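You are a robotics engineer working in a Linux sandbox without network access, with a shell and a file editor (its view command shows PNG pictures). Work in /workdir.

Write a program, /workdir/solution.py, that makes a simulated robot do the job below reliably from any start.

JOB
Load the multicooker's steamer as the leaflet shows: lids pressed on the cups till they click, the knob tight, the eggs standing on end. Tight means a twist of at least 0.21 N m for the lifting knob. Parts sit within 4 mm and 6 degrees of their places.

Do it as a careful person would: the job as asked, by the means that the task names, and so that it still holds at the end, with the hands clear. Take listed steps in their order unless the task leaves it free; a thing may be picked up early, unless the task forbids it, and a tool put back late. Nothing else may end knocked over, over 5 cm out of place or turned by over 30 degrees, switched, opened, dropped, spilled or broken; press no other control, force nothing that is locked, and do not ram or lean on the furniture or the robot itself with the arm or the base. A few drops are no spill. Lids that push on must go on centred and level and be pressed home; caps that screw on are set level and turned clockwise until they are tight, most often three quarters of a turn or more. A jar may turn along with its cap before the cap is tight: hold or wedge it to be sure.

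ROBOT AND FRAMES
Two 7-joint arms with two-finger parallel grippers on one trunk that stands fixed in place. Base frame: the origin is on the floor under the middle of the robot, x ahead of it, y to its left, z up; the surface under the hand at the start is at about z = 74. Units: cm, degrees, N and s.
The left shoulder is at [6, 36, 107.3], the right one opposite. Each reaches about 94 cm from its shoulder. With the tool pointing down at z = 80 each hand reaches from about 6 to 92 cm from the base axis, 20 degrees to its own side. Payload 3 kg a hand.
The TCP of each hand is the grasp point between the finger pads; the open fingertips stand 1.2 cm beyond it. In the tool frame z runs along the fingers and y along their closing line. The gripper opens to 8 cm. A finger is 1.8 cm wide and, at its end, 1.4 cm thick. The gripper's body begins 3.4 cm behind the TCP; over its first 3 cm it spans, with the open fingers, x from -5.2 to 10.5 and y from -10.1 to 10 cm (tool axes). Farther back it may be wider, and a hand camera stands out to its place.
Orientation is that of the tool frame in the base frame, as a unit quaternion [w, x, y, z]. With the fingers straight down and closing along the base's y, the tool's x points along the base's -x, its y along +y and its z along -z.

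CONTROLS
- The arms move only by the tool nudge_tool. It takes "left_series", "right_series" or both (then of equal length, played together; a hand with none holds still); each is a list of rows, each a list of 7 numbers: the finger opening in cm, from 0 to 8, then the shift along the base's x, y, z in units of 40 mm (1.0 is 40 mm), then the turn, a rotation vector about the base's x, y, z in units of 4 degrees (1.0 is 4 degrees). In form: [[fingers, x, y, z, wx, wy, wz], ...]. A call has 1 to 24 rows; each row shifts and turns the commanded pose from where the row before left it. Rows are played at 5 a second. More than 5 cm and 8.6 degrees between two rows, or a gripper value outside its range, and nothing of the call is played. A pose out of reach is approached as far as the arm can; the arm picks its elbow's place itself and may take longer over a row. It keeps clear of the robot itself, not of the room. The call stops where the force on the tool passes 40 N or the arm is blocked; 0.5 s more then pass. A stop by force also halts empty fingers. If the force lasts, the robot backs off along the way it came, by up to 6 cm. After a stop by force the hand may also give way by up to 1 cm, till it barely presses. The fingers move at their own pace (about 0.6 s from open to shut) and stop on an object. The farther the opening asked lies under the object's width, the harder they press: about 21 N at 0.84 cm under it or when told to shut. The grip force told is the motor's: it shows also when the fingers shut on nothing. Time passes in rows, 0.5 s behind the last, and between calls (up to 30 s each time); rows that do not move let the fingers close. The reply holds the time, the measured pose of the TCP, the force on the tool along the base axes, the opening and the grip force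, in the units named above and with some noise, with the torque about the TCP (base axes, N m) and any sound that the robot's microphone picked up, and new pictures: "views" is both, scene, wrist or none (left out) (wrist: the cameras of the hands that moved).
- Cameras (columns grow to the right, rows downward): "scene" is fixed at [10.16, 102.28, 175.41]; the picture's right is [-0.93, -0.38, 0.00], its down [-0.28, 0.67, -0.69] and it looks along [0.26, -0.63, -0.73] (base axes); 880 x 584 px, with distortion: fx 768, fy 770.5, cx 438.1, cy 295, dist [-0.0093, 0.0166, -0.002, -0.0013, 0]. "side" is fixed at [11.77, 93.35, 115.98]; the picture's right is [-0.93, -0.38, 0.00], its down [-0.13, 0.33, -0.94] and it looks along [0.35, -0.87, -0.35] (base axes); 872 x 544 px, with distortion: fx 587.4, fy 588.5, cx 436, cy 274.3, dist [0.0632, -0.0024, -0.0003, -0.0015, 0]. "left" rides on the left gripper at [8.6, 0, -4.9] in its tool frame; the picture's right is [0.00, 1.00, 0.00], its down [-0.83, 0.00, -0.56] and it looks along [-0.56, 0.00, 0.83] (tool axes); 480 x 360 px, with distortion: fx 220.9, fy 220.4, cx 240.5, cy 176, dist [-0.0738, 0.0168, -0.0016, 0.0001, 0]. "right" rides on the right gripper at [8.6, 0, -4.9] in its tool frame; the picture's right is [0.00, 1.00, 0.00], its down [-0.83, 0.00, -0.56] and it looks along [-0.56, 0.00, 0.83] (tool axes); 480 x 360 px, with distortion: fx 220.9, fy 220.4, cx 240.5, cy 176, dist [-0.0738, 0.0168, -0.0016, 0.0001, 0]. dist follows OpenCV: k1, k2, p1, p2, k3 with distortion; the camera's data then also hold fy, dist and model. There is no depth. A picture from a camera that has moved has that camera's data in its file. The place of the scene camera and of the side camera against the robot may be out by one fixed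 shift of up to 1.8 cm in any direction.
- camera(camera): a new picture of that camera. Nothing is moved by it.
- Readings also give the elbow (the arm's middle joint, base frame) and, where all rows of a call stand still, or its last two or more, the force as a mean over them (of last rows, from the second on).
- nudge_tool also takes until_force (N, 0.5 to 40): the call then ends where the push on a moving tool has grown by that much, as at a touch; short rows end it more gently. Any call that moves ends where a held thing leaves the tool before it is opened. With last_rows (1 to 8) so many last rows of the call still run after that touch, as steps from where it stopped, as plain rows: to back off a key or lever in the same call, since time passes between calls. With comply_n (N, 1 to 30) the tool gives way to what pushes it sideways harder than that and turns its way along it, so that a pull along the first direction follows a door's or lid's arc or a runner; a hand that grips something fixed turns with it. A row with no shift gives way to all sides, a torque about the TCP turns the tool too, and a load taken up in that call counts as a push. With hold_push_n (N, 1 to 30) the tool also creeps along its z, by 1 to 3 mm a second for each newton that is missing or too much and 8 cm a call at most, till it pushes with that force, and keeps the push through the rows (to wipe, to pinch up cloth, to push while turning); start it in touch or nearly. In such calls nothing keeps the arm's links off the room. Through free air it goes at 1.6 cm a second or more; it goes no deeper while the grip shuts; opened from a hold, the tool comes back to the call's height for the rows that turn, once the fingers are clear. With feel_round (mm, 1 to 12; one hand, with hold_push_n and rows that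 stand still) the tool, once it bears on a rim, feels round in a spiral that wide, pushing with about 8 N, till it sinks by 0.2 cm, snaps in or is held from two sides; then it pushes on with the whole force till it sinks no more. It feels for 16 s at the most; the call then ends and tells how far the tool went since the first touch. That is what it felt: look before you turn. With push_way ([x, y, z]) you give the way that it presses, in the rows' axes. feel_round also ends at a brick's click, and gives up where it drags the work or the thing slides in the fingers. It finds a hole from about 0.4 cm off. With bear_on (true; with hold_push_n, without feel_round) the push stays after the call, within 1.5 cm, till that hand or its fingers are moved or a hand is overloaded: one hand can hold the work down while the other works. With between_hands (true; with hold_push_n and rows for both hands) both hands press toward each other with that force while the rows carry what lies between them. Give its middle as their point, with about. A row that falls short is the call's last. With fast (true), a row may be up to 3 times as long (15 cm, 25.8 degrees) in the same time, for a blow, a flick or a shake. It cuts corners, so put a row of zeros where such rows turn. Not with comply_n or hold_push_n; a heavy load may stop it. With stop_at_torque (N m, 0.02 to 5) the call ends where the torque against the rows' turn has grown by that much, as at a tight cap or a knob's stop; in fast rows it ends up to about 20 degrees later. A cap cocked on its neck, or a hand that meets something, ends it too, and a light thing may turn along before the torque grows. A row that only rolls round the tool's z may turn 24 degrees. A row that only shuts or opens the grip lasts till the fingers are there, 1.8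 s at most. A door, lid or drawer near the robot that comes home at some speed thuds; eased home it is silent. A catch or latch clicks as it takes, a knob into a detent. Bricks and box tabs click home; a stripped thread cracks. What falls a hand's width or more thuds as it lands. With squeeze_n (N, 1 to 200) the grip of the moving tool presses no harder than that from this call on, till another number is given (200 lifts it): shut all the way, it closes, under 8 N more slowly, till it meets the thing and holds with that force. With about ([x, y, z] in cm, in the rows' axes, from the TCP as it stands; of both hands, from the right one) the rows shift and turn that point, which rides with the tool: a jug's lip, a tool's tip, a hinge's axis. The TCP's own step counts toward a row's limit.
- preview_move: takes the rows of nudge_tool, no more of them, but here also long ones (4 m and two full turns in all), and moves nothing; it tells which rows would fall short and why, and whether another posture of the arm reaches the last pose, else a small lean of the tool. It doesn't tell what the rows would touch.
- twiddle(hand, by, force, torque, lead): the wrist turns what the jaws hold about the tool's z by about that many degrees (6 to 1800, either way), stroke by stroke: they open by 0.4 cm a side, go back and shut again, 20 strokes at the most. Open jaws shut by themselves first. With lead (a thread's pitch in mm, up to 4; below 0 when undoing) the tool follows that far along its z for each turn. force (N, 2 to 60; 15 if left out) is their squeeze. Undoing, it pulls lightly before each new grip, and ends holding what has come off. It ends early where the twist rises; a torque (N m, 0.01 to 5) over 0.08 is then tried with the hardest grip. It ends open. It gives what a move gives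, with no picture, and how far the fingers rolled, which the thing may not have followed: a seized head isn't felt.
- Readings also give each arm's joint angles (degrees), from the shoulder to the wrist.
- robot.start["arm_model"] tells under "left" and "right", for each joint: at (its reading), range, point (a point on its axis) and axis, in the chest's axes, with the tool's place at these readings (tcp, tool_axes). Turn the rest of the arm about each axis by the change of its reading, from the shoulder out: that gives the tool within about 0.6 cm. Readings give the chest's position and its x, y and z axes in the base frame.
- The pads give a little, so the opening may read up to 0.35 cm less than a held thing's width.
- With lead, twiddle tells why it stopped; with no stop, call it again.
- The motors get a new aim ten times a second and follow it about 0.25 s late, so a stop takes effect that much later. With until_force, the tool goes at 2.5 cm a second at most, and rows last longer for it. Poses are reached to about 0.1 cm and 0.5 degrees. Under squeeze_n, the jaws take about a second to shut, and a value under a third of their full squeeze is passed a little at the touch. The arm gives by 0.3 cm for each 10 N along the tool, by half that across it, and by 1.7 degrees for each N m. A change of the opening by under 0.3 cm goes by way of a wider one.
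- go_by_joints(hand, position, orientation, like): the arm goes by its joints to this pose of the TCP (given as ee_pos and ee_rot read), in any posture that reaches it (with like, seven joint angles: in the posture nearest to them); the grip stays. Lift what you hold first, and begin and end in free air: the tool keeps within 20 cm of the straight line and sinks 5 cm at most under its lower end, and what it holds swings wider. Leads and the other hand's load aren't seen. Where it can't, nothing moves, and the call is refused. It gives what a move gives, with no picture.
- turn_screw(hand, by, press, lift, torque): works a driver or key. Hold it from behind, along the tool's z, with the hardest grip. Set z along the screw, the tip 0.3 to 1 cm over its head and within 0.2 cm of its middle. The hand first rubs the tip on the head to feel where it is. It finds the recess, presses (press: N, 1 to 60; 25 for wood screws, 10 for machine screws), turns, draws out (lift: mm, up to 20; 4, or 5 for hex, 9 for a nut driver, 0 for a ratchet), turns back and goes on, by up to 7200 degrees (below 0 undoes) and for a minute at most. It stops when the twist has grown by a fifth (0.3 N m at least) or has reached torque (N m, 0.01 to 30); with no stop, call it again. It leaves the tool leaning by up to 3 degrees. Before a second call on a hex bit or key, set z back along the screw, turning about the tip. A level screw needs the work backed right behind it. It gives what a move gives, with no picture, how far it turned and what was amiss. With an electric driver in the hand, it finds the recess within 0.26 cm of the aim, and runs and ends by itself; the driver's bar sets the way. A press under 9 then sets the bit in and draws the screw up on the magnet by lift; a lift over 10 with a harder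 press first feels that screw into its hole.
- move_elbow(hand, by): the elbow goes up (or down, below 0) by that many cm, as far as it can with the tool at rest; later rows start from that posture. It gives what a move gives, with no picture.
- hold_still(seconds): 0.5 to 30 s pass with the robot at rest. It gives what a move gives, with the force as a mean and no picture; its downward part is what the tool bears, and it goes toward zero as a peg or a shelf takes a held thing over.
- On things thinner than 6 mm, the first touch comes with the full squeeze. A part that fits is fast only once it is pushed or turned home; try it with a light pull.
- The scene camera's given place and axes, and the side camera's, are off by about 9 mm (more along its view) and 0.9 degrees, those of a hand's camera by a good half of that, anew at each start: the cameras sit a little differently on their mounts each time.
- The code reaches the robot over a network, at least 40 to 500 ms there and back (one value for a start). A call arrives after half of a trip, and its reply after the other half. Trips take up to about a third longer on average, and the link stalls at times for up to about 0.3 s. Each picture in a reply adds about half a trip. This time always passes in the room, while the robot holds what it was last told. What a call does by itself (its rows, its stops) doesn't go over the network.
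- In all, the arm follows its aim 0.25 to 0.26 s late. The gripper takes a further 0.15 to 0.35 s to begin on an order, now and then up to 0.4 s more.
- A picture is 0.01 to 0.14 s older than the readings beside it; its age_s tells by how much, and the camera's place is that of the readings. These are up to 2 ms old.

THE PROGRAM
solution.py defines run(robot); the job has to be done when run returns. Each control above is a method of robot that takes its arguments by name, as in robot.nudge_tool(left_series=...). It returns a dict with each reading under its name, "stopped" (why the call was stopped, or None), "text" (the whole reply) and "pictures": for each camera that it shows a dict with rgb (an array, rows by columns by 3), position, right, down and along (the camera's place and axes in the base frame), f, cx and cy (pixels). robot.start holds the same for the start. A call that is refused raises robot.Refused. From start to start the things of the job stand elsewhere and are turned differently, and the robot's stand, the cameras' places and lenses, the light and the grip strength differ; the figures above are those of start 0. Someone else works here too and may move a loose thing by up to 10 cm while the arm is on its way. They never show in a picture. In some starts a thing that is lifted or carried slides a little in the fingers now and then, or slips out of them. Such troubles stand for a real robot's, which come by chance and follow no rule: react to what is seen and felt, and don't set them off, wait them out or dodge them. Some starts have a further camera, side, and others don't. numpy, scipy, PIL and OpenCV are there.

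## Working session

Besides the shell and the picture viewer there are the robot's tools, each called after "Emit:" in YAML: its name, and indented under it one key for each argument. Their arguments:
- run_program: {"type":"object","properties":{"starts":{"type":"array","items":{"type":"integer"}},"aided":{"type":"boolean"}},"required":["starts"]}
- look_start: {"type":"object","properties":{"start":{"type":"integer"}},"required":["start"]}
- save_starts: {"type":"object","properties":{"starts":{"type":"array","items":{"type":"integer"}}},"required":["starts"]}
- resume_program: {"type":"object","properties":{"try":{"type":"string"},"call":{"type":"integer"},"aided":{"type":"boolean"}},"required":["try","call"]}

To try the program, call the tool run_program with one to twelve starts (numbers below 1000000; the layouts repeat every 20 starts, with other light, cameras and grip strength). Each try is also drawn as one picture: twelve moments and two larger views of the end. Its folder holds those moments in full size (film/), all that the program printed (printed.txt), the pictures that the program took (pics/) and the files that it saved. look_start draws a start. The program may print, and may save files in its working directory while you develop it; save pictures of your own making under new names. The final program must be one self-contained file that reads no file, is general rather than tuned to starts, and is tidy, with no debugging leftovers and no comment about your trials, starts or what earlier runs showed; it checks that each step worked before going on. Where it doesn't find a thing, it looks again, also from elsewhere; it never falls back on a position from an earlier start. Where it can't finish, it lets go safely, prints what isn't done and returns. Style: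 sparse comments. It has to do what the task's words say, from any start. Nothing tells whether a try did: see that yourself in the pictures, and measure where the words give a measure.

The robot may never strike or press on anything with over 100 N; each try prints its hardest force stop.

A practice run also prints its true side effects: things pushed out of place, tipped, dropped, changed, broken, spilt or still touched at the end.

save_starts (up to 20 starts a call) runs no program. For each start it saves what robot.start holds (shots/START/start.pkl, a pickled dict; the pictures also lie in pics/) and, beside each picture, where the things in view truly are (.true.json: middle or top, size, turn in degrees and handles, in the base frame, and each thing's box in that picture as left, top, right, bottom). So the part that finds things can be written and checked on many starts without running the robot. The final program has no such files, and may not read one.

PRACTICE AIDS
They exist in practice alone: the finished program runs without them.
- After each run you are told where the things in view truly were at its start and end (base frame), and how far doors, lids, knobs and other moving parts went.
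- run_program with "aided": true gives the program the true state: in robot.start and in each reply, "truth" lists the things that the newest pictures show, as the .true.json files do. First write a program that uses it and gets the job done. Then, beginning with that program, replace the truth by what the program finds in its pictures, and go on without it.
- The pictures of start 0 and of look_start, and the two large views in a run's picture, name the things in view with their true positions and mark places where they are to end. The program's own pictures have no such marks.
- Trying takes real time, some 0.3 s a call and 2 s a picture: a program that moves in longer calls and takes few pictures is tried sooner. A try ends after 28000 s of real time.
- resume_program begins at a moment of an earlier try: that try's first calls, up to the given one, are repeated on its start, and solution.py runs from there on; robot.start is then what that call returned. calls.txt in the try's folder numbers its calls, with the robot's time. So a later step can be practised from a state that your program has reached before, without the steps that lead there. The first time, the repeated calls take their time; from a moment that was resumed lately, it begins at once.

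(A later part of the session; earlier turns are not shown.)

Emit:
resume_program:
  try: "runs/011_start0"
  call: 230
  aided: true

```text
start 0: the program crashed; ended at 620 s after 70 calls; force stops 0; side effects: none; picture: runs/012_start0/film.png
truly, at the start (base frame, cm): steamer base middle [49.8, 4.0, 79.7], turned -41.0 degrees; pudding cup middle [29.7, 19.4, 76.1], turned 39.0 degrees; pudding cup middle [35.5, 52.2, 76.1], turned -6.0 degrees; pudding cup middle [32.2, 40.8, 76.1], turned 28.0 degrees; pudding cup middle [37.2, 30.2, 76.1], turned -125.0 degrees; spacer sleeve middle [54.5, 47.0, 77.4], turned 78.0 degrees; egg rack middle [52.5, 33.6, 75.0], turned -91.0 degrees; brown egg middle [45.6, -18.7, 77.5], turned -91.0 degrees; brown egg middle [45.5, -25.5, 77.5], turned -91.0 degrees; brown egg middle [45.4, -32.3, 77.5], turned -91.0 degrees; brown egg middle [52.4, -18.8, 77.5], turned -91.0 degrees; brown egg middle [52.3, -25.6, 77.5], turned -91.0 degrees; brown egg middle [52.2, -32.4, 77.5], turned -91.0 degrees; cup lid middle [26.5, -12.5, 75.1], turned -19.0 degrees; cup lid middle [28.9, -22.5, 75.1], turned -120.0 degrees; cup lid middle [29.5, 4.5, 75.1], turned 147.0 degrees
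truly, at the end (base frame, cm): steamer base middle [49.8, 4.1, 79.7], turned -42.0 degrees; pudding cup middle [49.5, 9.7, 76.5], turned 13.0 degrees; pudding cup middle [44.2, 3.7, 76.5], turned 28.0 degrees; pudding cup middle [50.2, -1.5, 76.5], turned 31.0 degrees; pudding cup middle [55.4, 4.4, 76.5], turned -125.0 degrees; spacer sleeve middle [49.8, 4.1, 79.0], turned 83.0 degrees; egg rack middle [49.8, 4.1, 83.4], turned -102.0 degrees; brown egg middle [48.5, -2.0, 84.2], turned -57.0 degrees; brown egg middle [45.5, -25.5, 77.5], turned -91.0 degrees; brown egg middle [45.4, -32.3, 77.5], turned -91.0 degrees; brown egg middle [54.4, 0.0, 84.2], turned -26.0 degrees; brown egg middle [52.3, -25.6, 77.5], turned -91.0 degrees; brown egg middle [52.2, -32.4, 77.5], turned -91.0 degrees; cup lid middle [49.5, 9.7, 79.2], turned 0.0 degrees; cup lid middle [44.2, 3.7, 79.2], turned -131.0 degrees; cup lid middle [50.2, -1.5, 79.2], turned 166.0 degrees
2)]
right err [-0.04 -0.1  -0.06] [ 0.19 -0.17 -0.18] 595.6
## at [52.37, -18.9, 78.04] yaw 45.2 [-0.17, -0.09, 0.47] [0.01, -0.01, 0.0] 5.99 0.0  None 596.8 [([49.8, 4.1, 79.7], -42.0)]
[([48.6, -2.0, 84.2], 2)]
right err [-0.03 -0.01  0.08] [-0.04  0.11 -0.28] 600.8
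right err [ 0.05  0.01 -0.06] [0.16 0.03 0.18] 603.2
## hover [54.71, -0.03, 93.95] yaw 107.7 [0.12, -0.09, -0.66] [0.01, 0.01, 0.0] 4.3 10.0  None 604.3 [([49.8, 4.1, 79.7], -42.0)]
[([48.6, -2.0, 84.2], 2), ([54.7, 0.1, 93.4], 0)]
right err [-0.01  0.01 -0.04] [ 0.13  0.19 -0.23] 605.5
## pre [54.65, -0.05, 86.44] yaw 108.2 [0.05, -0.11, -0.5] [-0.01, 0.01, 0.0] 4.3 10.3  None 606.7 [([49.8, 4.1, 79.7], -42.0)]
[([48.6, -2.0, 84.2], 2), ([54.6, 0.0, 85.9], 0)]
stopped stopped in row 7 (right hand): the force on the tool changed by as much as was asked; the commanded pose now lies on the row's line, as far along as the tool got
right err [-0.01 -0.01  1.04] [-0.16 -0.03 -0.23] 608.9
## touch [54.65, -0.06, 85.04] yaw 108.2 [-0.39, -0.07, -0.47] [0.01, 0.04, -0.01] 4.3 10.7  None 610.1 [([49.8, 4.1, 79.7], -42.0)]
[([48.6, -2.0, 84.2], 2), ([54.6, 0.0, 84.5], 1)]
## open [54.67, -0.06, 85.06] yaw 108.2 [0.8, 0.55, 0.68] [0.02, 0.04, -0.02] 5.6 0.1  None 613.0 [([49.8, 4.1, 79.7], -42.0)]
[([48.6, -2.0, 84.2], 2), ([54.4, 0.0, 84.2], 1)]
right err [ 0.   -0.11 -0.07] [0.07 0.09 0.34] 614.4
## after [54.66, -0.17, 94.92] yaw 107.7 [-0.02, -0.2, -0.2] [-0.01, 0.0, 0.02] 5.61 0.0  None 615.5 [([49.8, 4.1, 79.7], -42.0)]
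[([48.5, -2.0, 84.2], 5), ([54.4, 0.0, 84.2], 1)]
right err [0.02 0.24 0.05] [ 0.08  0.14 -0.02] 618.4
## end [45.02, -4.77, 100.05] yaw 30.3 [-0.31, -0.08, -0.24] [0.01, 0.0, 0.01] 5.61 0.1  None 619.5 [([49.8, 4.1, 79.7], -42.0)]
[([48.5, -2.0, 84.2], 5), ([54.4, 0.0, 84.2], 1)]
Traceback (most recent call last):
  File "solution.py", line 62, in run
    o=robot.go_by_joints(hand='left',position=[26,35,92],orientation=[0,.7071,.7071,0]); L.take(o); print(o['left_joint angles'],o['left_elbow'],o['clock'],o['left_ee_pos']); extra(o)
Refused: it found no way there; nothing moved
```

```bash
cd /workdir; D=$(ls -d runs/* | tail -1); echo $D; grep -v " err \|^stopped" $D/printed.txt | head -48 | cut -c1-260
```

```text
runs/012_start0
[-24.9, -24.9, 26.8, 153.0, 14.3, 50.0, -9.9] [1.8, 29.94, 139.08] 552.3
{'stopped': None, 'clock': 552.3, 'left hand out of reach, approached as far as the arm can': 'row 1'}
18 0 0 short: row 1, 2 (row 1: joint 2, 4 at its end (1 is at the shoulder); short by 7.4 cm and 0.0 degrees; no clear posture reaches the last pose from here; it does with the tool turned by [0.0, 15.0, 0.0] degrees about the base axes)
18 -90 0 hort: row 1, 2 (row 1: joint 2, 4 at its end (1 is at the shoulder); short by 7.4 cm and 28.0 degrees; no clear posture reaches the last pose from here; it does with the tool turned by [0.0, 30.0, 0.0] degrees about the base axes)
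18 90 0 rt: row 1, 2 (row 1: joint 2, 4 at its end (1 is at the shoulder); short by 7.4 cm and 29.0 degrees; no clear posture reaches the last pose from here; it does with the tool turned by [-21.0, 21.0, 0.0] degrees about the base axes)
18 -45 0 left hand would fall short: row 1, 2 (row 1: joint 2, 4 at its end (1 is at the shoulder); short by 7.4 cm and 13.0 degrees; another posture of the arm reaches the last pose)
18 0 15 left hand would fall short: row 1, 2 (row 1: joint 2, 4 at its end (1 is at the shoulder); short by 1.9 cm and 1.0 degrees; another posture of the arm reaches the last pose)
18 0 -15 hort: row 1, 2 (row 1: joint 2, 4 at its end (1 is at the shoulder); short by 10.6 cm and 7.0 degrees; no clear posture reaches the last pose from here; it does with the tool turned by [0.0, 30.0, 0.0] degrees about the base axes)
20 0 0 ort: row 1, 2 (row 1: joint 2, 4 at its end (1 is at the shoulder); short by 5.5 cm and 0.0 degrees; no clear posture reaches the last pose from here; it does with the tool turned by [-11.0, 11.0, 0.0] degrees about the base axes)
20 -90 0 hort: row 1, 2 (row 1: joint 2, 4 at its end (1 is at the shoulder); short by 5.4 cm and 21.0 degrees; no clear posture reaches the last pose from here; it does with the tool turned by [0.0, 15.0, 0.0] degrees about the base axes)
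20 90 0 rt: row 1, 2 (row 1: joint 2, 4 at its end (1 is at the shoulder); short by 5.5 cm and 23.0 degrees; no clear posture reaches the last pose from here; it does with the tool turned by [-11.0, 11.0, 0.0] degrees about the base axes)
20 -45 0 left hand would fall short: row 1, 2 (row 1: joint 2, 4 at its end (1 is at the shoulder); short by 5.5 cm and 11.0 degrees; another posture of the arm reaches the last pose)
20 0 15 every row is in reach
20 0 -15 short: row 1, 2 (row 1: joint 4 at its end (1 is at the shoulder); short by 9.2 cm and 6.0 degrees; no clear posture reaches the last pose from here; it does with the tool turned by [-21.0, 21.0, -6.0] degrees about the base axes)
23 0 0 left hand would fall short: row 1, 2 (row 1: joint 2, 4 at its end (1 is at the shoulder); short by 2.5 cm and 0.0 degrees; another posture of the arm reaches the last pose)
23 -90 0 left hand would fall short: row 1, 2 (row 1: joint 2, 4 at its end (1 is at the shoulder); short by 2.5 cm and 11.0 degrees; another posture of the arm reaches the last pose)
23 90 0 left hand would fall short: row 1, 2 (row 1: joint 2, 4 at its end (1 is at the shoulder); short by 2.5 cm and 11.0 degrees; another posture of the arm reaches the last pose)
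23 -45 0 left hand would fall short: row 1, 2 (row 1: joint 2, 4 at its end (1 is at the shoulder); short by 2.6 cm and 6.0 degrees; another posture of the arm reaches the last pose)
23 0 15 every row is in reach
23 0 -15 left hand would fall short: row 1, 2 (row 1: joint 4 at its end (1 is at the shoulder); short by 6.8 cm and 6.0 degrees; another posture of the arm reaches the last pose)
78 0 0 every row is in reach
78 0 -15 every row is in reach
78 0 15 left hand would fall short: row 1, 2 (row 1: the arm is stretched; short by 3.0 cm and 1.0 degrees; no clear posture reaches the last pose from here; it does with the tool turned by [0.0, -30.0, 0.0] degrees about the base axes)
80 0 0 every row is in reach
80 0 -15 every row is in reach
80 0 15 left hand would fall short: row 1, 2 (row 1: the arm is stretched; short by 4.9 cm and 2.0 degrees; no clear posture reaches the last pose from here)
83 0 0 left hand would fall short: row 1, 2 (row 1: the arm is stretched; short by 2.6 cm and 0.0 degrees; no clear posture reaches the last pose from here)
83 0 -15 every row is in reach
83 0 15 left hand would fall short: row 1, 2 (row 1: the arm is stretched; short by 7.5 cm and 3.0 degrees; no clear posture reaches the last pose from here)
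86 0 0 left hand would fall short: row 1, 2 (row 1: the arm is stretched; short by 5.6 cm and 0.0 degrees; no clear posture reaches the last pose from here)
86 0 -15 left hand would fall short: row 1, 2 (row 1: the arm is stretched; short by 0.3 cm and 0.0 degrees; no clear posture reaches the last pose from here)
86 0 15 left hand would fall short: row 1, 2 (row 1: the arm is stretched; short by 10.3 cm and 3.0 degrees; no clear posture reaches the last pose from here)
## over [45.59, -18.72, 84.02] yaw 45.0 [-0.24, 0.12, -0.04] [-0.04, -0.03, 0.0] 6.06 0.0  None 564.3 [([49.8, 4.1, 79.7], -42.0)]
[]
## at [45.54, -18.81, 78.09] yaw 45.0 [0.35, 0.03, -0.07] [-0.02, -0.01, -0.01] 6.06 0.2  None 568.7 [([49.8, 4.1, 79.7], -42.0)]
[]
## hover [48.57, -1.88, 93.91] yaw 78.0 [-0.33, 0.1, -0.38] [-0.01, 0.02, -0.03] 4.28 9.9  None 576.6 [([49.8, 4.1, 79.7], -42.0)]
[([48.6, -1.8, 93.3], 0)]
## pre [48.36, -2.04, 86.44] yaw 78.1 [0.12, -0.25, -0.34] [-0.02, 0.0, 0.0] 4.28 10.0  None 579.1 [([49.8, 4.1, 79.7], -42.0)]
[([48.4, -1.9, 85.9], 0)]
## touch [48.56, -2.0, 84.91] yaw 78.1 [-0.52, -0.62, -0.26] [-0.04, 0.0, -0.04] 4.28 10.4  None 582.7 [([49.8, 4.1, 79.7], -42.0)]
[([48.6, -1.9, 84.4], 0)]
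## open [48.56, -2.0, 84.91] yaw 78.1 [-0.34, -0.1, 0.09] [-0.03, -0.01, -0.03] 5.6 0.0  None 585.3 [([49.8, 4.1, 79.7], -42.0)]
[([48.6, -2.0, 84.2], 2)]
## after [48.46, -1.98, 95.07] yaw 78.0 [-0.02, -0.19, 0.23] [-0.01, 0.02, 0.0] 5.6 0.1  None 588.1 [([49.8, 4.1, 79.7], -42.0)]
[([48.6, -2.0, 84.2], 2)]
## over [52.43, -18.67, 83.98] yaw 45.2 [0.04, -0.11, -0.1] [-0.01, 0.01, -0.03] 5.99 0.1  None 592.5 [([49.8, 4.1, 79.7], -42.0)]
[([48.6, -2.0, 84.2], 2)]
```

```bash
cd /workdir; ls; ls dev runs; cat dev/hdr.py; cat dev/meas.py
```

```text
data
dev
pics
runs
shots
solution.py
start0
summ.py
view
dev:
hdr.py
meas.py
mont.py
mot0.py
t1.py
t2.py
t3.py

runs:
002_start8
003_start0
004_start0
005_start0
006_start0
007_start0
008_start0
009_start0
010_start0
011_start0
012_start0
import numpy as np, pickle
from scipy.spatial.transform import Rotation as Rot
DOWN=np.diag([-1.,1.,-1.])
def Rz(a): return Rot.from_euler('z',a,degrees=True).as_matrix()
def down(yaw=0,pitch=0): return Rz(yaw)@Rot.from_euler('y',pitch,degrees=True).as_matrix()@DOWN
CAM=np.array([8.6,0,-4.9])
class Arm:
    def __init__(s,robot,side):
        s.r=robot; s.side=side; s.grip=8.; s.take(robot.start)
    def take(s,o):
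        s.o=o
        s.p=np.array(o[s.side+'_ee_pos'],float); q=o[s.side+'_ee_rot']
        s.R=Rot.from_quat([q[1],q[2],q[3],q[0]]).as_matrix()
    def rows(s,rows,**kw):
        o=s.r.nudge_tool(**{s.side+'_series':rows},**kw); s.take(o); return o
    def go(s,p=None,R=None,step=4.,astep=8.,grip=None,views=None,**kw):
        if grip is not None: s.grip=grip
        d=(np.array(p,float)-s.p) if p is not None else np.zeros(3)
        w=np.degrees(Rot.from_matrix(R@s.R.T).as_rotvec()) if R is not None else np.zeros(3)
        n=int(max(1,np.ceil(np.linalg.norm(d)/step),np.ceil(np.linalg.norm(w)/astep)))
        rows=[[s.grip,*(d/n/4),*(w/n/4)] for _ in range(n)]
        rows=[[float(x) for x in r] for r in rows]
        while rows:
            k=dict(kw)
            if len(rows)<=24 and views: k['views']=views
            o=s.rows(rows[:24],**k); rows=rows[24:]
            if o['stopped']: print('stopped',o['stopped']); break
        if p is not None: print(s.side,'err',np.round(s.p-p,2),np.round(np.degrees(Rot.from_matrix(R@s.R.T).as_rotvec()),2) if R is not None else '', o['clock'])
        return o
    def view(s,target,dist,yaw=0,pitch=0):
        R=down(yaw,pitch); al=R@np.array([-.563,0,.826])
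        s.go(np.array(target)-al*dist-R@CAM,R)
        return s.r.camera(camera=s.side)
def rep(tag,A,o):
    s=A.side; print('##',tag,o[s+'_ee_pos'],'yaw %.1f'%np.degrees(np.arctan2(-A.R[0,1],A.R[1,1])),o.get(s+'_mean force',o[s+'_force']),o[s+'_moment'],o[s+'_finger_gap'],o[s+'_grasp_force'],(o['stopped'] or '')[:90],o.get('heard'),o['clock'],[(t['centre'],t['yaw']) for t in o.get('truth',[]) if t['name'] in('steamer base',)])
def extra(o): print({k:v for k,v in o.items() if not k.startswith(('left_','right_','chest','left joints')) and k not in('text','pictures','truth')})
import numpy as np, cv2, pickle
from scipy.spatial.transform import Rotation as Rot
from scipy.optimize import least_squares
from scipy import ndimage as ni
MR=Rot.from_matrix(np.array([[0,-.8263,-.5632],[1,0,0],[0,-.5632,.8263]])).as_matrix(); MP=np.array([8.6,0,-4.86])
CAL={'left':np.r_[-0.462,0.083,0.106,np.radians([0.11,0.12,-0.26])],'right':np.r_[-0.575,-0.483,0.678,np.radians([-0.43,-0.74,-0.02])]}
class V:
    def __init__(s,o,h,cal=None):
        j=o['pictures'][h]; s.j=j; s.rgb=j['rgb']; d=CAL[h] if cal is None else cal
        R=Rot.from_matrix(np.array([j['right'],j['down'],j['along']]).T).as_matrix()
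        s.Rt=R@MR.T; s.p=np.array(o[h+'_ee_pos']); s.gap=o[h+'_finger_gap']
        s.c=s.p+s.Rt@MP+R@d[:3]; s.R=R@Rot.from_rotvec(d[3:]).as_matrix()
        s.K=np.array([[j['f'],0,j['cx']],[0,j['fy'],j['cy']],[0,0,1]]); s.D=np.array(j['dist'],float)
    def proj(s,P):
        P=np.asarray(P,float); sh=P.shape[:-1]
        return cv2.projectPoints((P.reshape(-1,3)-s.c)@s.R,np.zeros(3),np.zeros(3),s.K,s.D)[0].reshape(sh+(2,))
    def plane(s,o,ex,ey,w,h,res):
        a,b=np.meshgrid(np.arange(-w,w,res),np.arange(-h,h,res))
        U=s.proj(np.array(o)+a[...,None]*np.array(ex)+b[...,None]*np.array(ey)).astype(np.float32)
        return cv2.remap(s.rgb,U[...,0],U[...,1],cv2.INTER_CUBIC)
    def side(s,o,w,h,res,gam=.6):
        d=np.array(o)-s.c; d[2]=0; d/=np.linalg.norm(d)
        im=s.plane(o,[d[1],-d[0],0],[0,0,-1],w,h,res); return grid(im,w,h,res,gam,o[2])
    def top(s,o,w,res,gam=.6):
        return grid(s.plane(o,[1,0,0],[0,-1,0],w,w,res),w,w,res,gam,0)
def grid(im,w,h,res,gam,z0):
    im=(255*(im/255.)**gam).astype(np.uint8)[...,::-1].copy()
    for k in np.arange(-np.floor(w),w):
        for m in np.arange(np.ceil(z0-h),z0+h):
            cv2.drawMarker(im,(int(round((k+w)/res)),int(round((z0+h-m)/res))),(0,0,255),0,5)
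            if k==-np.floor(w): cv2.putText(im,'%d'%m,(0,int((z0+h-m)/res)),0,.4,(0,255,255))
    return im
def ring(x,y,z,r,a0=0,a1=360,n=60):
    a=np.radians(np.linspace(a0,a1,n,endpoint=False)); N=np.c_[np.cos(a),np.sin(a),0*a]
    return np.array([x,y,z])+r*N,N
def fit(views,model,x,ranges=(4,3,2,1.5,1.5),show=None):
    x=np.array(x,float)
    for rg in ranges:
        M=[]
        for v in views:
            P,N=model(x,v); U=v.proj(P); n=v.proj(P+.02*N)-U
            T=v.proj(P+.02*np.cross([0,0,1],N))-U; m=np.c_[T[:,1],-T[:,0]]; n=m*np.sign((m*n).sum(1))[:,None]
            n/=np.linalg.norm(n,axis=1)[:,None]+1e-9
            t=np.arange(-rg-1,rg+1.01,.25); Q=(U[:,None]+t[None,:,None]*n[:,None]).astype(np.float32)
            I=cv2.remap(np.sqrt(v.rgb.astype(np.float32)+4),Q[...,0],Q[...,1],cv2.INTER_CUBIC)
            G=np.linalg.norm(ni.gaussian_filter1d(I,2.5,axis=1,order=1),axis=2)[:,4:-4]; t=t[4:-4]
            k=G.argmax(1); ok=(k>0)&(k<len(t)-1)&(U[:,0]>3)&(U[:,0]<476)&(U[:,1]>3)&(U[:,1]<356)
            M.append((U+t[k][:,None]*n,n,ok*np.minimum(1,G.max(1)/.1)))
        f=lambda x:np.concatenate([((v.proj(model(x,v)[0])-E)*n).sum(1)*w for v,(E,n,w) in zip(views,M)])
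        r=least_squares(f,x,loss='cauchy',f_scale=.4); x=r.x
    print(np.round(x,3),'med',np.round(np.median(np.abs(r.fun)),2),[int((w>0).sum()) for E,n,w in M])
    return x
```

```bash
cd /workdir; cat dev/t1.py; cat dev/t2.py; cat dev/mont.py; cat summ.py; ls shots/0 shots/0/pics; cat shots/0/pics/000_left.json; echo; cat shots/0/pics/000_scene.true.json | head -c 2500
```

```text
import cv2, json, numpy as np, glob, pickle
from scipy.spatial.transform import Rotation as Rot
from scipy.optimize import least_squares
from scipy import ndimage as ni
for s in range(0,20,3):
    st=pickle.load(open(f'shots/{s}/start.pkl','rb'))
    for h in('left','right'):
        p=st['pictures'][h]; q=st[h+'_ee_rot']; R=Rot.from_quat(q[1:]+q[:1]).as_matrix()
        print(s,h,np.round(R.T@(p['position']-st[h+'_ee_pos']),2),np.round(R.T@p['along'],3),p['f'],p['fy'],p['cx'],p['cy'],p['dist'])
def load(f):
    j=json.load(open(f[:-4]+'.json')); j['rgb']=cv2.imread(f)[...,::-1].copy(); return j
def cam(j,d=np.zeros(6)):
    R=np.array([j['right'],j['down'],j['along']]).T; R=Rot.from_matrix(R).as_matrix()
    return np.array(j['position'])+R@d[:3], R@Rot.from_rotvec(d[3:]).as_matrix()
def proj(j,P,d=np.zeros(6)):
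    c,R=cam(j,d); K=np.array([[j['f'],0,j['cx']],[0,j['fy'],j['cy']],[0,0,1]])
    return cv2.projectPoints((P-c)@R,np.zeros(3),np.zeros(3),K,np.array(j['dist'],float))[0][:,0]
def back(j,uv,z,d=np.zeros(6)):
    c,R=cam(j,d); K=np.array([[j['f'],0,j['cx']],[0,j['fy'],j['cy']],[0,0,1]])
    n=cv2.undistortPoints(np.array(uv,float)[:,None],K,np.array(j['dist'],float))[:,0]
    r=np.c_[n,np.ones(len(n))]@R.T
    return c+r*((z-c[2])/r[:,2])[:,None]
def dots(j):
    g=np.log(j['rgb'].astype(np.float32).mean(2)+8)
    D=cv2.GaussianBlur(g,(0,0),3.2)-cv2.GaussianBlur(g,(0,0),1.6)
    y,x=np.nonzero((D==ni.maximum_filter(D,5))&(D>.12))
    k=(x>1)&(y>1)&(x<478)&(y<358); x,y=x[k],y[k]
    dx=(D[y,x+1]-D[y,x-1])/2/(2*D[y,x]-D[y,x+1]-D[y,x-1]); dy=(D[y+1,x]-D[y-1,x])/2/(2*D[y,x]-D[y+1,x]-D[y-1,x])
    return np.c_[x+dx,y+dy]
if __name__=='__main__':
    j=load('runs/003_start0/pics/002_left.png')
    P=back(j,dots(j),75.2)[:,:2]; P=P[np.linalg.norm(P-[49.8,4],axis=1)<8]
    P=(P-[49.8,4])@Rot.from_euler('z',-41,degrees=True).as_matrix()[:2,:2]
    for sx,sy in((1,1),(-1,1),(-1,-1),(1,-1)):
        Q=P[np.linalg.norm(P-[4*sx,4*sy],axis=1)<2.4]; c=Q.mean(0); print(len(Q),c)
        print(sorted([(round(np.degrees(np.arctan2(*(q-c)[::-1]))),round(np.linalg.norm(q-c),2)) for q in Q]))
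import sys; sys.path.insert(0,'dev')
import io,contextlib
with contextlib.redirect_stdout(io.StringIO()):
    from t1 import *
log=pickle.load(open(sys.argv[1] if len(sys.argv)>1 else 'runs/004_start0/log.pkl','rb'))
def model(x,y,z,yaw,rs,rr):
    P=[]
    for k in range(4):
        a=np.radians(yaw+45+90*k); c=np.array([x+rs*np.cos(a),y+rs*np.sin(a),z]); P.append(c)
        for m in range(8):
            b=np.radians(yaw+45*m); P.append(c+[rr*np.cos(b),rr*np.sin(b),0])
    return np.array(P)
for side in('left','right'):
  for mode in('cam','tcp'):
    V=[]
    for t,h,o in log:
        if h==side and t in('base','post','baseside'):
            j=dict(o['pictures'][h])
            if mode=='tcp':
                R=Rot.from_matrix(np.array([j['right'],j['down'],j['along']]).T).as_matrix()
                Rt=R@np.array([[0,-.8263,-.5632],[1,0,0],[0,-.5632,.8263]]).T
                j['position']=np.array(o[h+'_ee_pos'])+Rt@[8.6,0,-4.86]
            V.append((j,dots(j)))
    x=np.r_[np.zeros(6),49.8,4,75.2,-41,5.47,1.37]
    sh=[np.zeros(2)]*len(V)
    for it,tol in enumerate((3,2,1.5,1)):
        M=[]
        for j,D in V:
            U=proj(j,model(*x[6:]),x[:6])
            best=None
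            for s in (D[:,None]-U[None]).reshape(-1,2):
                if np.linalg.norm(s)>(12 if it<2 else 1.5): continue
                d=np.linalg.norm(U[:,None]+s-D[None],axis=2); n=(d.min(1)<tol).sum()
                if best is None or n>best[0]: best=(n,d)
            d=best[1]; k=np.nonzero(d.min(1)<tol)[0]; M.append((k,D[d.argmin(1)[k]]))
        f=lambda x:np.concatenate([(proj(j,model(*x[6:])[k],x[:6])-u).ravel() for (j,D),(k,u) in zip(V,M)])
        r=least_squares(f,x,loss='soft_l1',f_scale=.3); x=r.x
    print(side,mode,np.round(x[:3],3),np.round(np.degrees(x[3:6]),2),np.round(x[6:],3),'rms',np.sqrt((r.fun**2).mean()))
    for (j,D),(k,u) in zip(V,M):
        e=proj(j,model(*x[6:])[k],x[:6])-u; print('   ',len(k),np.round(e.mean(0),2),np.round(e.std(0),2))
    if mode=='cam': np.save(f'data/a/{side}.npy',x)
import cv2,sys,numpy as np
def mont(files,out,cols=3,scale=1.,crop=None):
    ims=[]
    for f in files:
        i=cv2.imread(f)
        if crop: i=i[crop[1]:crop[3],crop[0]:crop[2]]
        i=cv2.resize(i,None,fx=scale,fy=scale,interpolation=cv2.INTER_CUBIC)
        cv2.putText(i,f.split('/')[-1][:-4],(3,14),0,.5,(0,255,255),1); ims.append(i)
    h=max(i.shape[0] for i in ims); w=max(i.shape[1] for i in ims)
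    rows=(len(ims)+cols-1)//cols
    M=np.zeros((rows*h,cols*w,3),np.uint8)
    for k,i in enumerate(ims): M[k//cols*h:k//cols*h+i.shape[0],k%cols*w:k%cols*w+i.shape[1]]=i
    cv2.imwrite(out,M)
if __name__=='__main__':
    mont(sys.argv[4:],sys.argv[1],int(sys.argv[2]),float(sys.argv[3]))
import pickle, json, glob, numpy as np
for s in range(20):
    st=pickle.load(open(f'shots/{s}/start.pkl','rb'))
    th={}
    for f in glob.glob(f'shots/{s}/pics/*.true.json'):
        for t in json.load(open(f))['things']:
            th[(t['name'],tuple(t['centre']))]=t
    print('==',s,list(st['pictures']),st['left_ee_pos'],st['right_ee_pos'],st['chest position'],st['pictures']['scene']['position'], st['pictures']['left']['f'],st['pictures']['right']['f'])
    names=sorted({k[0] for k in th})
    for n in names:
        L=[t for k,t in th.items() if k[0]==n]
        print('  ',n,L[0]['size'],L[0]['foot_top_z'],[(t['centre'][0],t['centre'][1]) for t in L], L[0]['yaw'], {k:v for k,v in L[0].items() if k not in('name','centre','size','yaw','tilt','foot_top_z','box')})
shots/0:
pics
start.pkl

shots/0/pics:
000_left.json
000_left.png
000_left.true.json
000_right.json
000_right.png
000_right.true.json
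000_scene.json
000_scene.png
000_scene.true.json
000_side.json
000_side.png
000_side.true.json
{"position": [45.12, 12.31, 108.35], "right": [0.0, 1.0, 0.0003], "down": [0.8263, -0.0001, 0.5632], "along": [0.5632, 0.0003, -0.8263], "f": 220.9, "cx": 240.5, "cy": 176.0, "fy": 220.4, "dist": [-0.0738, 0.0168, -0.0016, 0.0001, 0], "model": "radial", "age_s": 0.099}
{"time_s": 0.0, "things": [{"name": "steamer base", "centre": [49.8, 4.0, 79.7], "size": [18.4, 18.4, 11.4], "yaw": -41.0, "tilt": 0, "foot_top_z": [74.0, 85.4], "box": [385, 215, 482, 297]}, {"name": "pudding cup", "centre": [29.7, 19.4, 76.1], "size": [5.3, 5.3, 4.2], "yaw": 39.0, "tilt": 0, "foot_top_z": [74.0, 78.2], "box": [493, 323, 526, 362]}, {"name": "pudding cup", "centre": [35.5, 52.2, 76.1], "size": [5.3, 5.3, 4.2], "yaw": -6.0, "tilt": 0, "foot_top_z": [74.0, 78.2], "box": [380, 470, 418, 517]}, {"name": "pudding cup", "centre": [32.2, 40.8, 76.1], "size": [5.3, 5.3, 4.2], "yaw": 28.0, "tilt": 0, "foot_top_z": [74.0, 78.2], "box": [432, 416, 468, 460]}, {"name": "pudding cup", "centre": [37.2, 30.2, 76.1], "size": [5.3, 5.3, 4.2], "yaw": -125.0, "tilt": 0, "foot_top_z": [74.0, 78.2], "box": [429, 356, 461, 397]}, {"name": "spacer sleeve", "centre": [54.5, 47.0, 77.4], "size": [2.5, 2.5, 6.8], "yaw": 78.0, "tilt": 0, "foot_top_z": [74.0, 80.8], "box": [288, 399, 310, 438]}, {"name": "egg rack", "centre": [52.5, 33.6, 75.0], "size": [18.0, 18.0, 2.0], "yaw": -91.0, "tilt": 0, "foot_top_z": [74.0, 76.0], "box": [297, 329, 406, 417]}, {"name": "brown egg", "centre": [45.6, -18.7, 77.5], "size": [4.4, 4.4, 5.7], "yaw": -91.0, "tilt": 0, "foot_top_z": [74.7, 80.4], "box": [484, 170, 506, 194]}, {"name": "brown egg", "centre": [45.5, -25.5, 77.5], "size": [4.4, 4.4, 5.7], "yaw": -91.0, "tilt": 0, "foot_top_z":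 [74.7, 80.4], "box": [495, 151, 516, 174]}, {"name": "brown egg", "centre": [45.4, -32.3, 77.5], "size": [4.4, 4.4, 5.7], "yaw": -91.0, "tilt": 0, "foot_top_z": [74.7, 80.4], "box": [506, 133, 527, 157]}, {"name": "brown egg", "centre": [52.4, -18.8, 77.5], "size": [4.4, 4.4, 5.7], "yaw": -91.0, "tilt": 0, "foot_top_z": [74.7, 80.4], "box": [453, 161, 474, 186]}, {"name": "brown egg", "centre": [52.3, -25.6, 77.5], "size": [4.4, 4.4, 5.7], "yaw": -91.0, "tilt": 0, "foot_top_z": [74.7, 80.4], "box": [465, 144, 486, 167]}, {"name": "brown egg", "centre": [52.2, -32.4, 77.5], "size": [4.4, 4.4, 5.7], "yaw": -91.0, "tilt": 0, "foot_top_z": [74.7, 80.4], "box": [477, 126, 497, 149]}, {"name": "cup lid", "centre": [26.5, -12.5, 75.1], "size": [5.5, 5.5, 2.3], "yaw": -19.0, "tilt": 0, "foot_top_z": [74.0, 76.3], "box": [561, 226, 590, 246]}, {"name": "cup lid", "centre": [28.9, -22.5, 75.1], "size": [5.5, 5.5, 2.3], "yaw": -120.0, "tilt": 0, "foot_top_z": [74.0, 76.3], "box": [564, 193, 590, 212]}, {"name": "cup lid", "centre": [29.5, 4.5, 75.1], "siz
```

```bash
cd /workdir; ls runs/004_start0/pics | head -40; mkdir -p view; python3 dev/mont.py view/a.png 4 1 $(ls runs/004_start0/pics/*.png | head -16)
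```

```text
000_left.json
000_left.png
000_right.json
000_right.png
000_scene.json
000_scene.png
000_side.json
000_side.png
024_left.json
024_left.png
027_left.json
027_left.png
030_left.json
030_left.png
032_left.json
032_left.png
035_left.json
035_left.png
037_left.json
037_left.png
040_left.json
040_left.png
043_left.json
043_left.png
045_left.json
045_left.png
048_left.json
048_left.png
052_left.json
052_left.png
056_left.json
056_left.png
059_left.json
059_left.png
061_left.json
061_left.png
064_left.json
064_left.png
067_left.json
067_left.png
```

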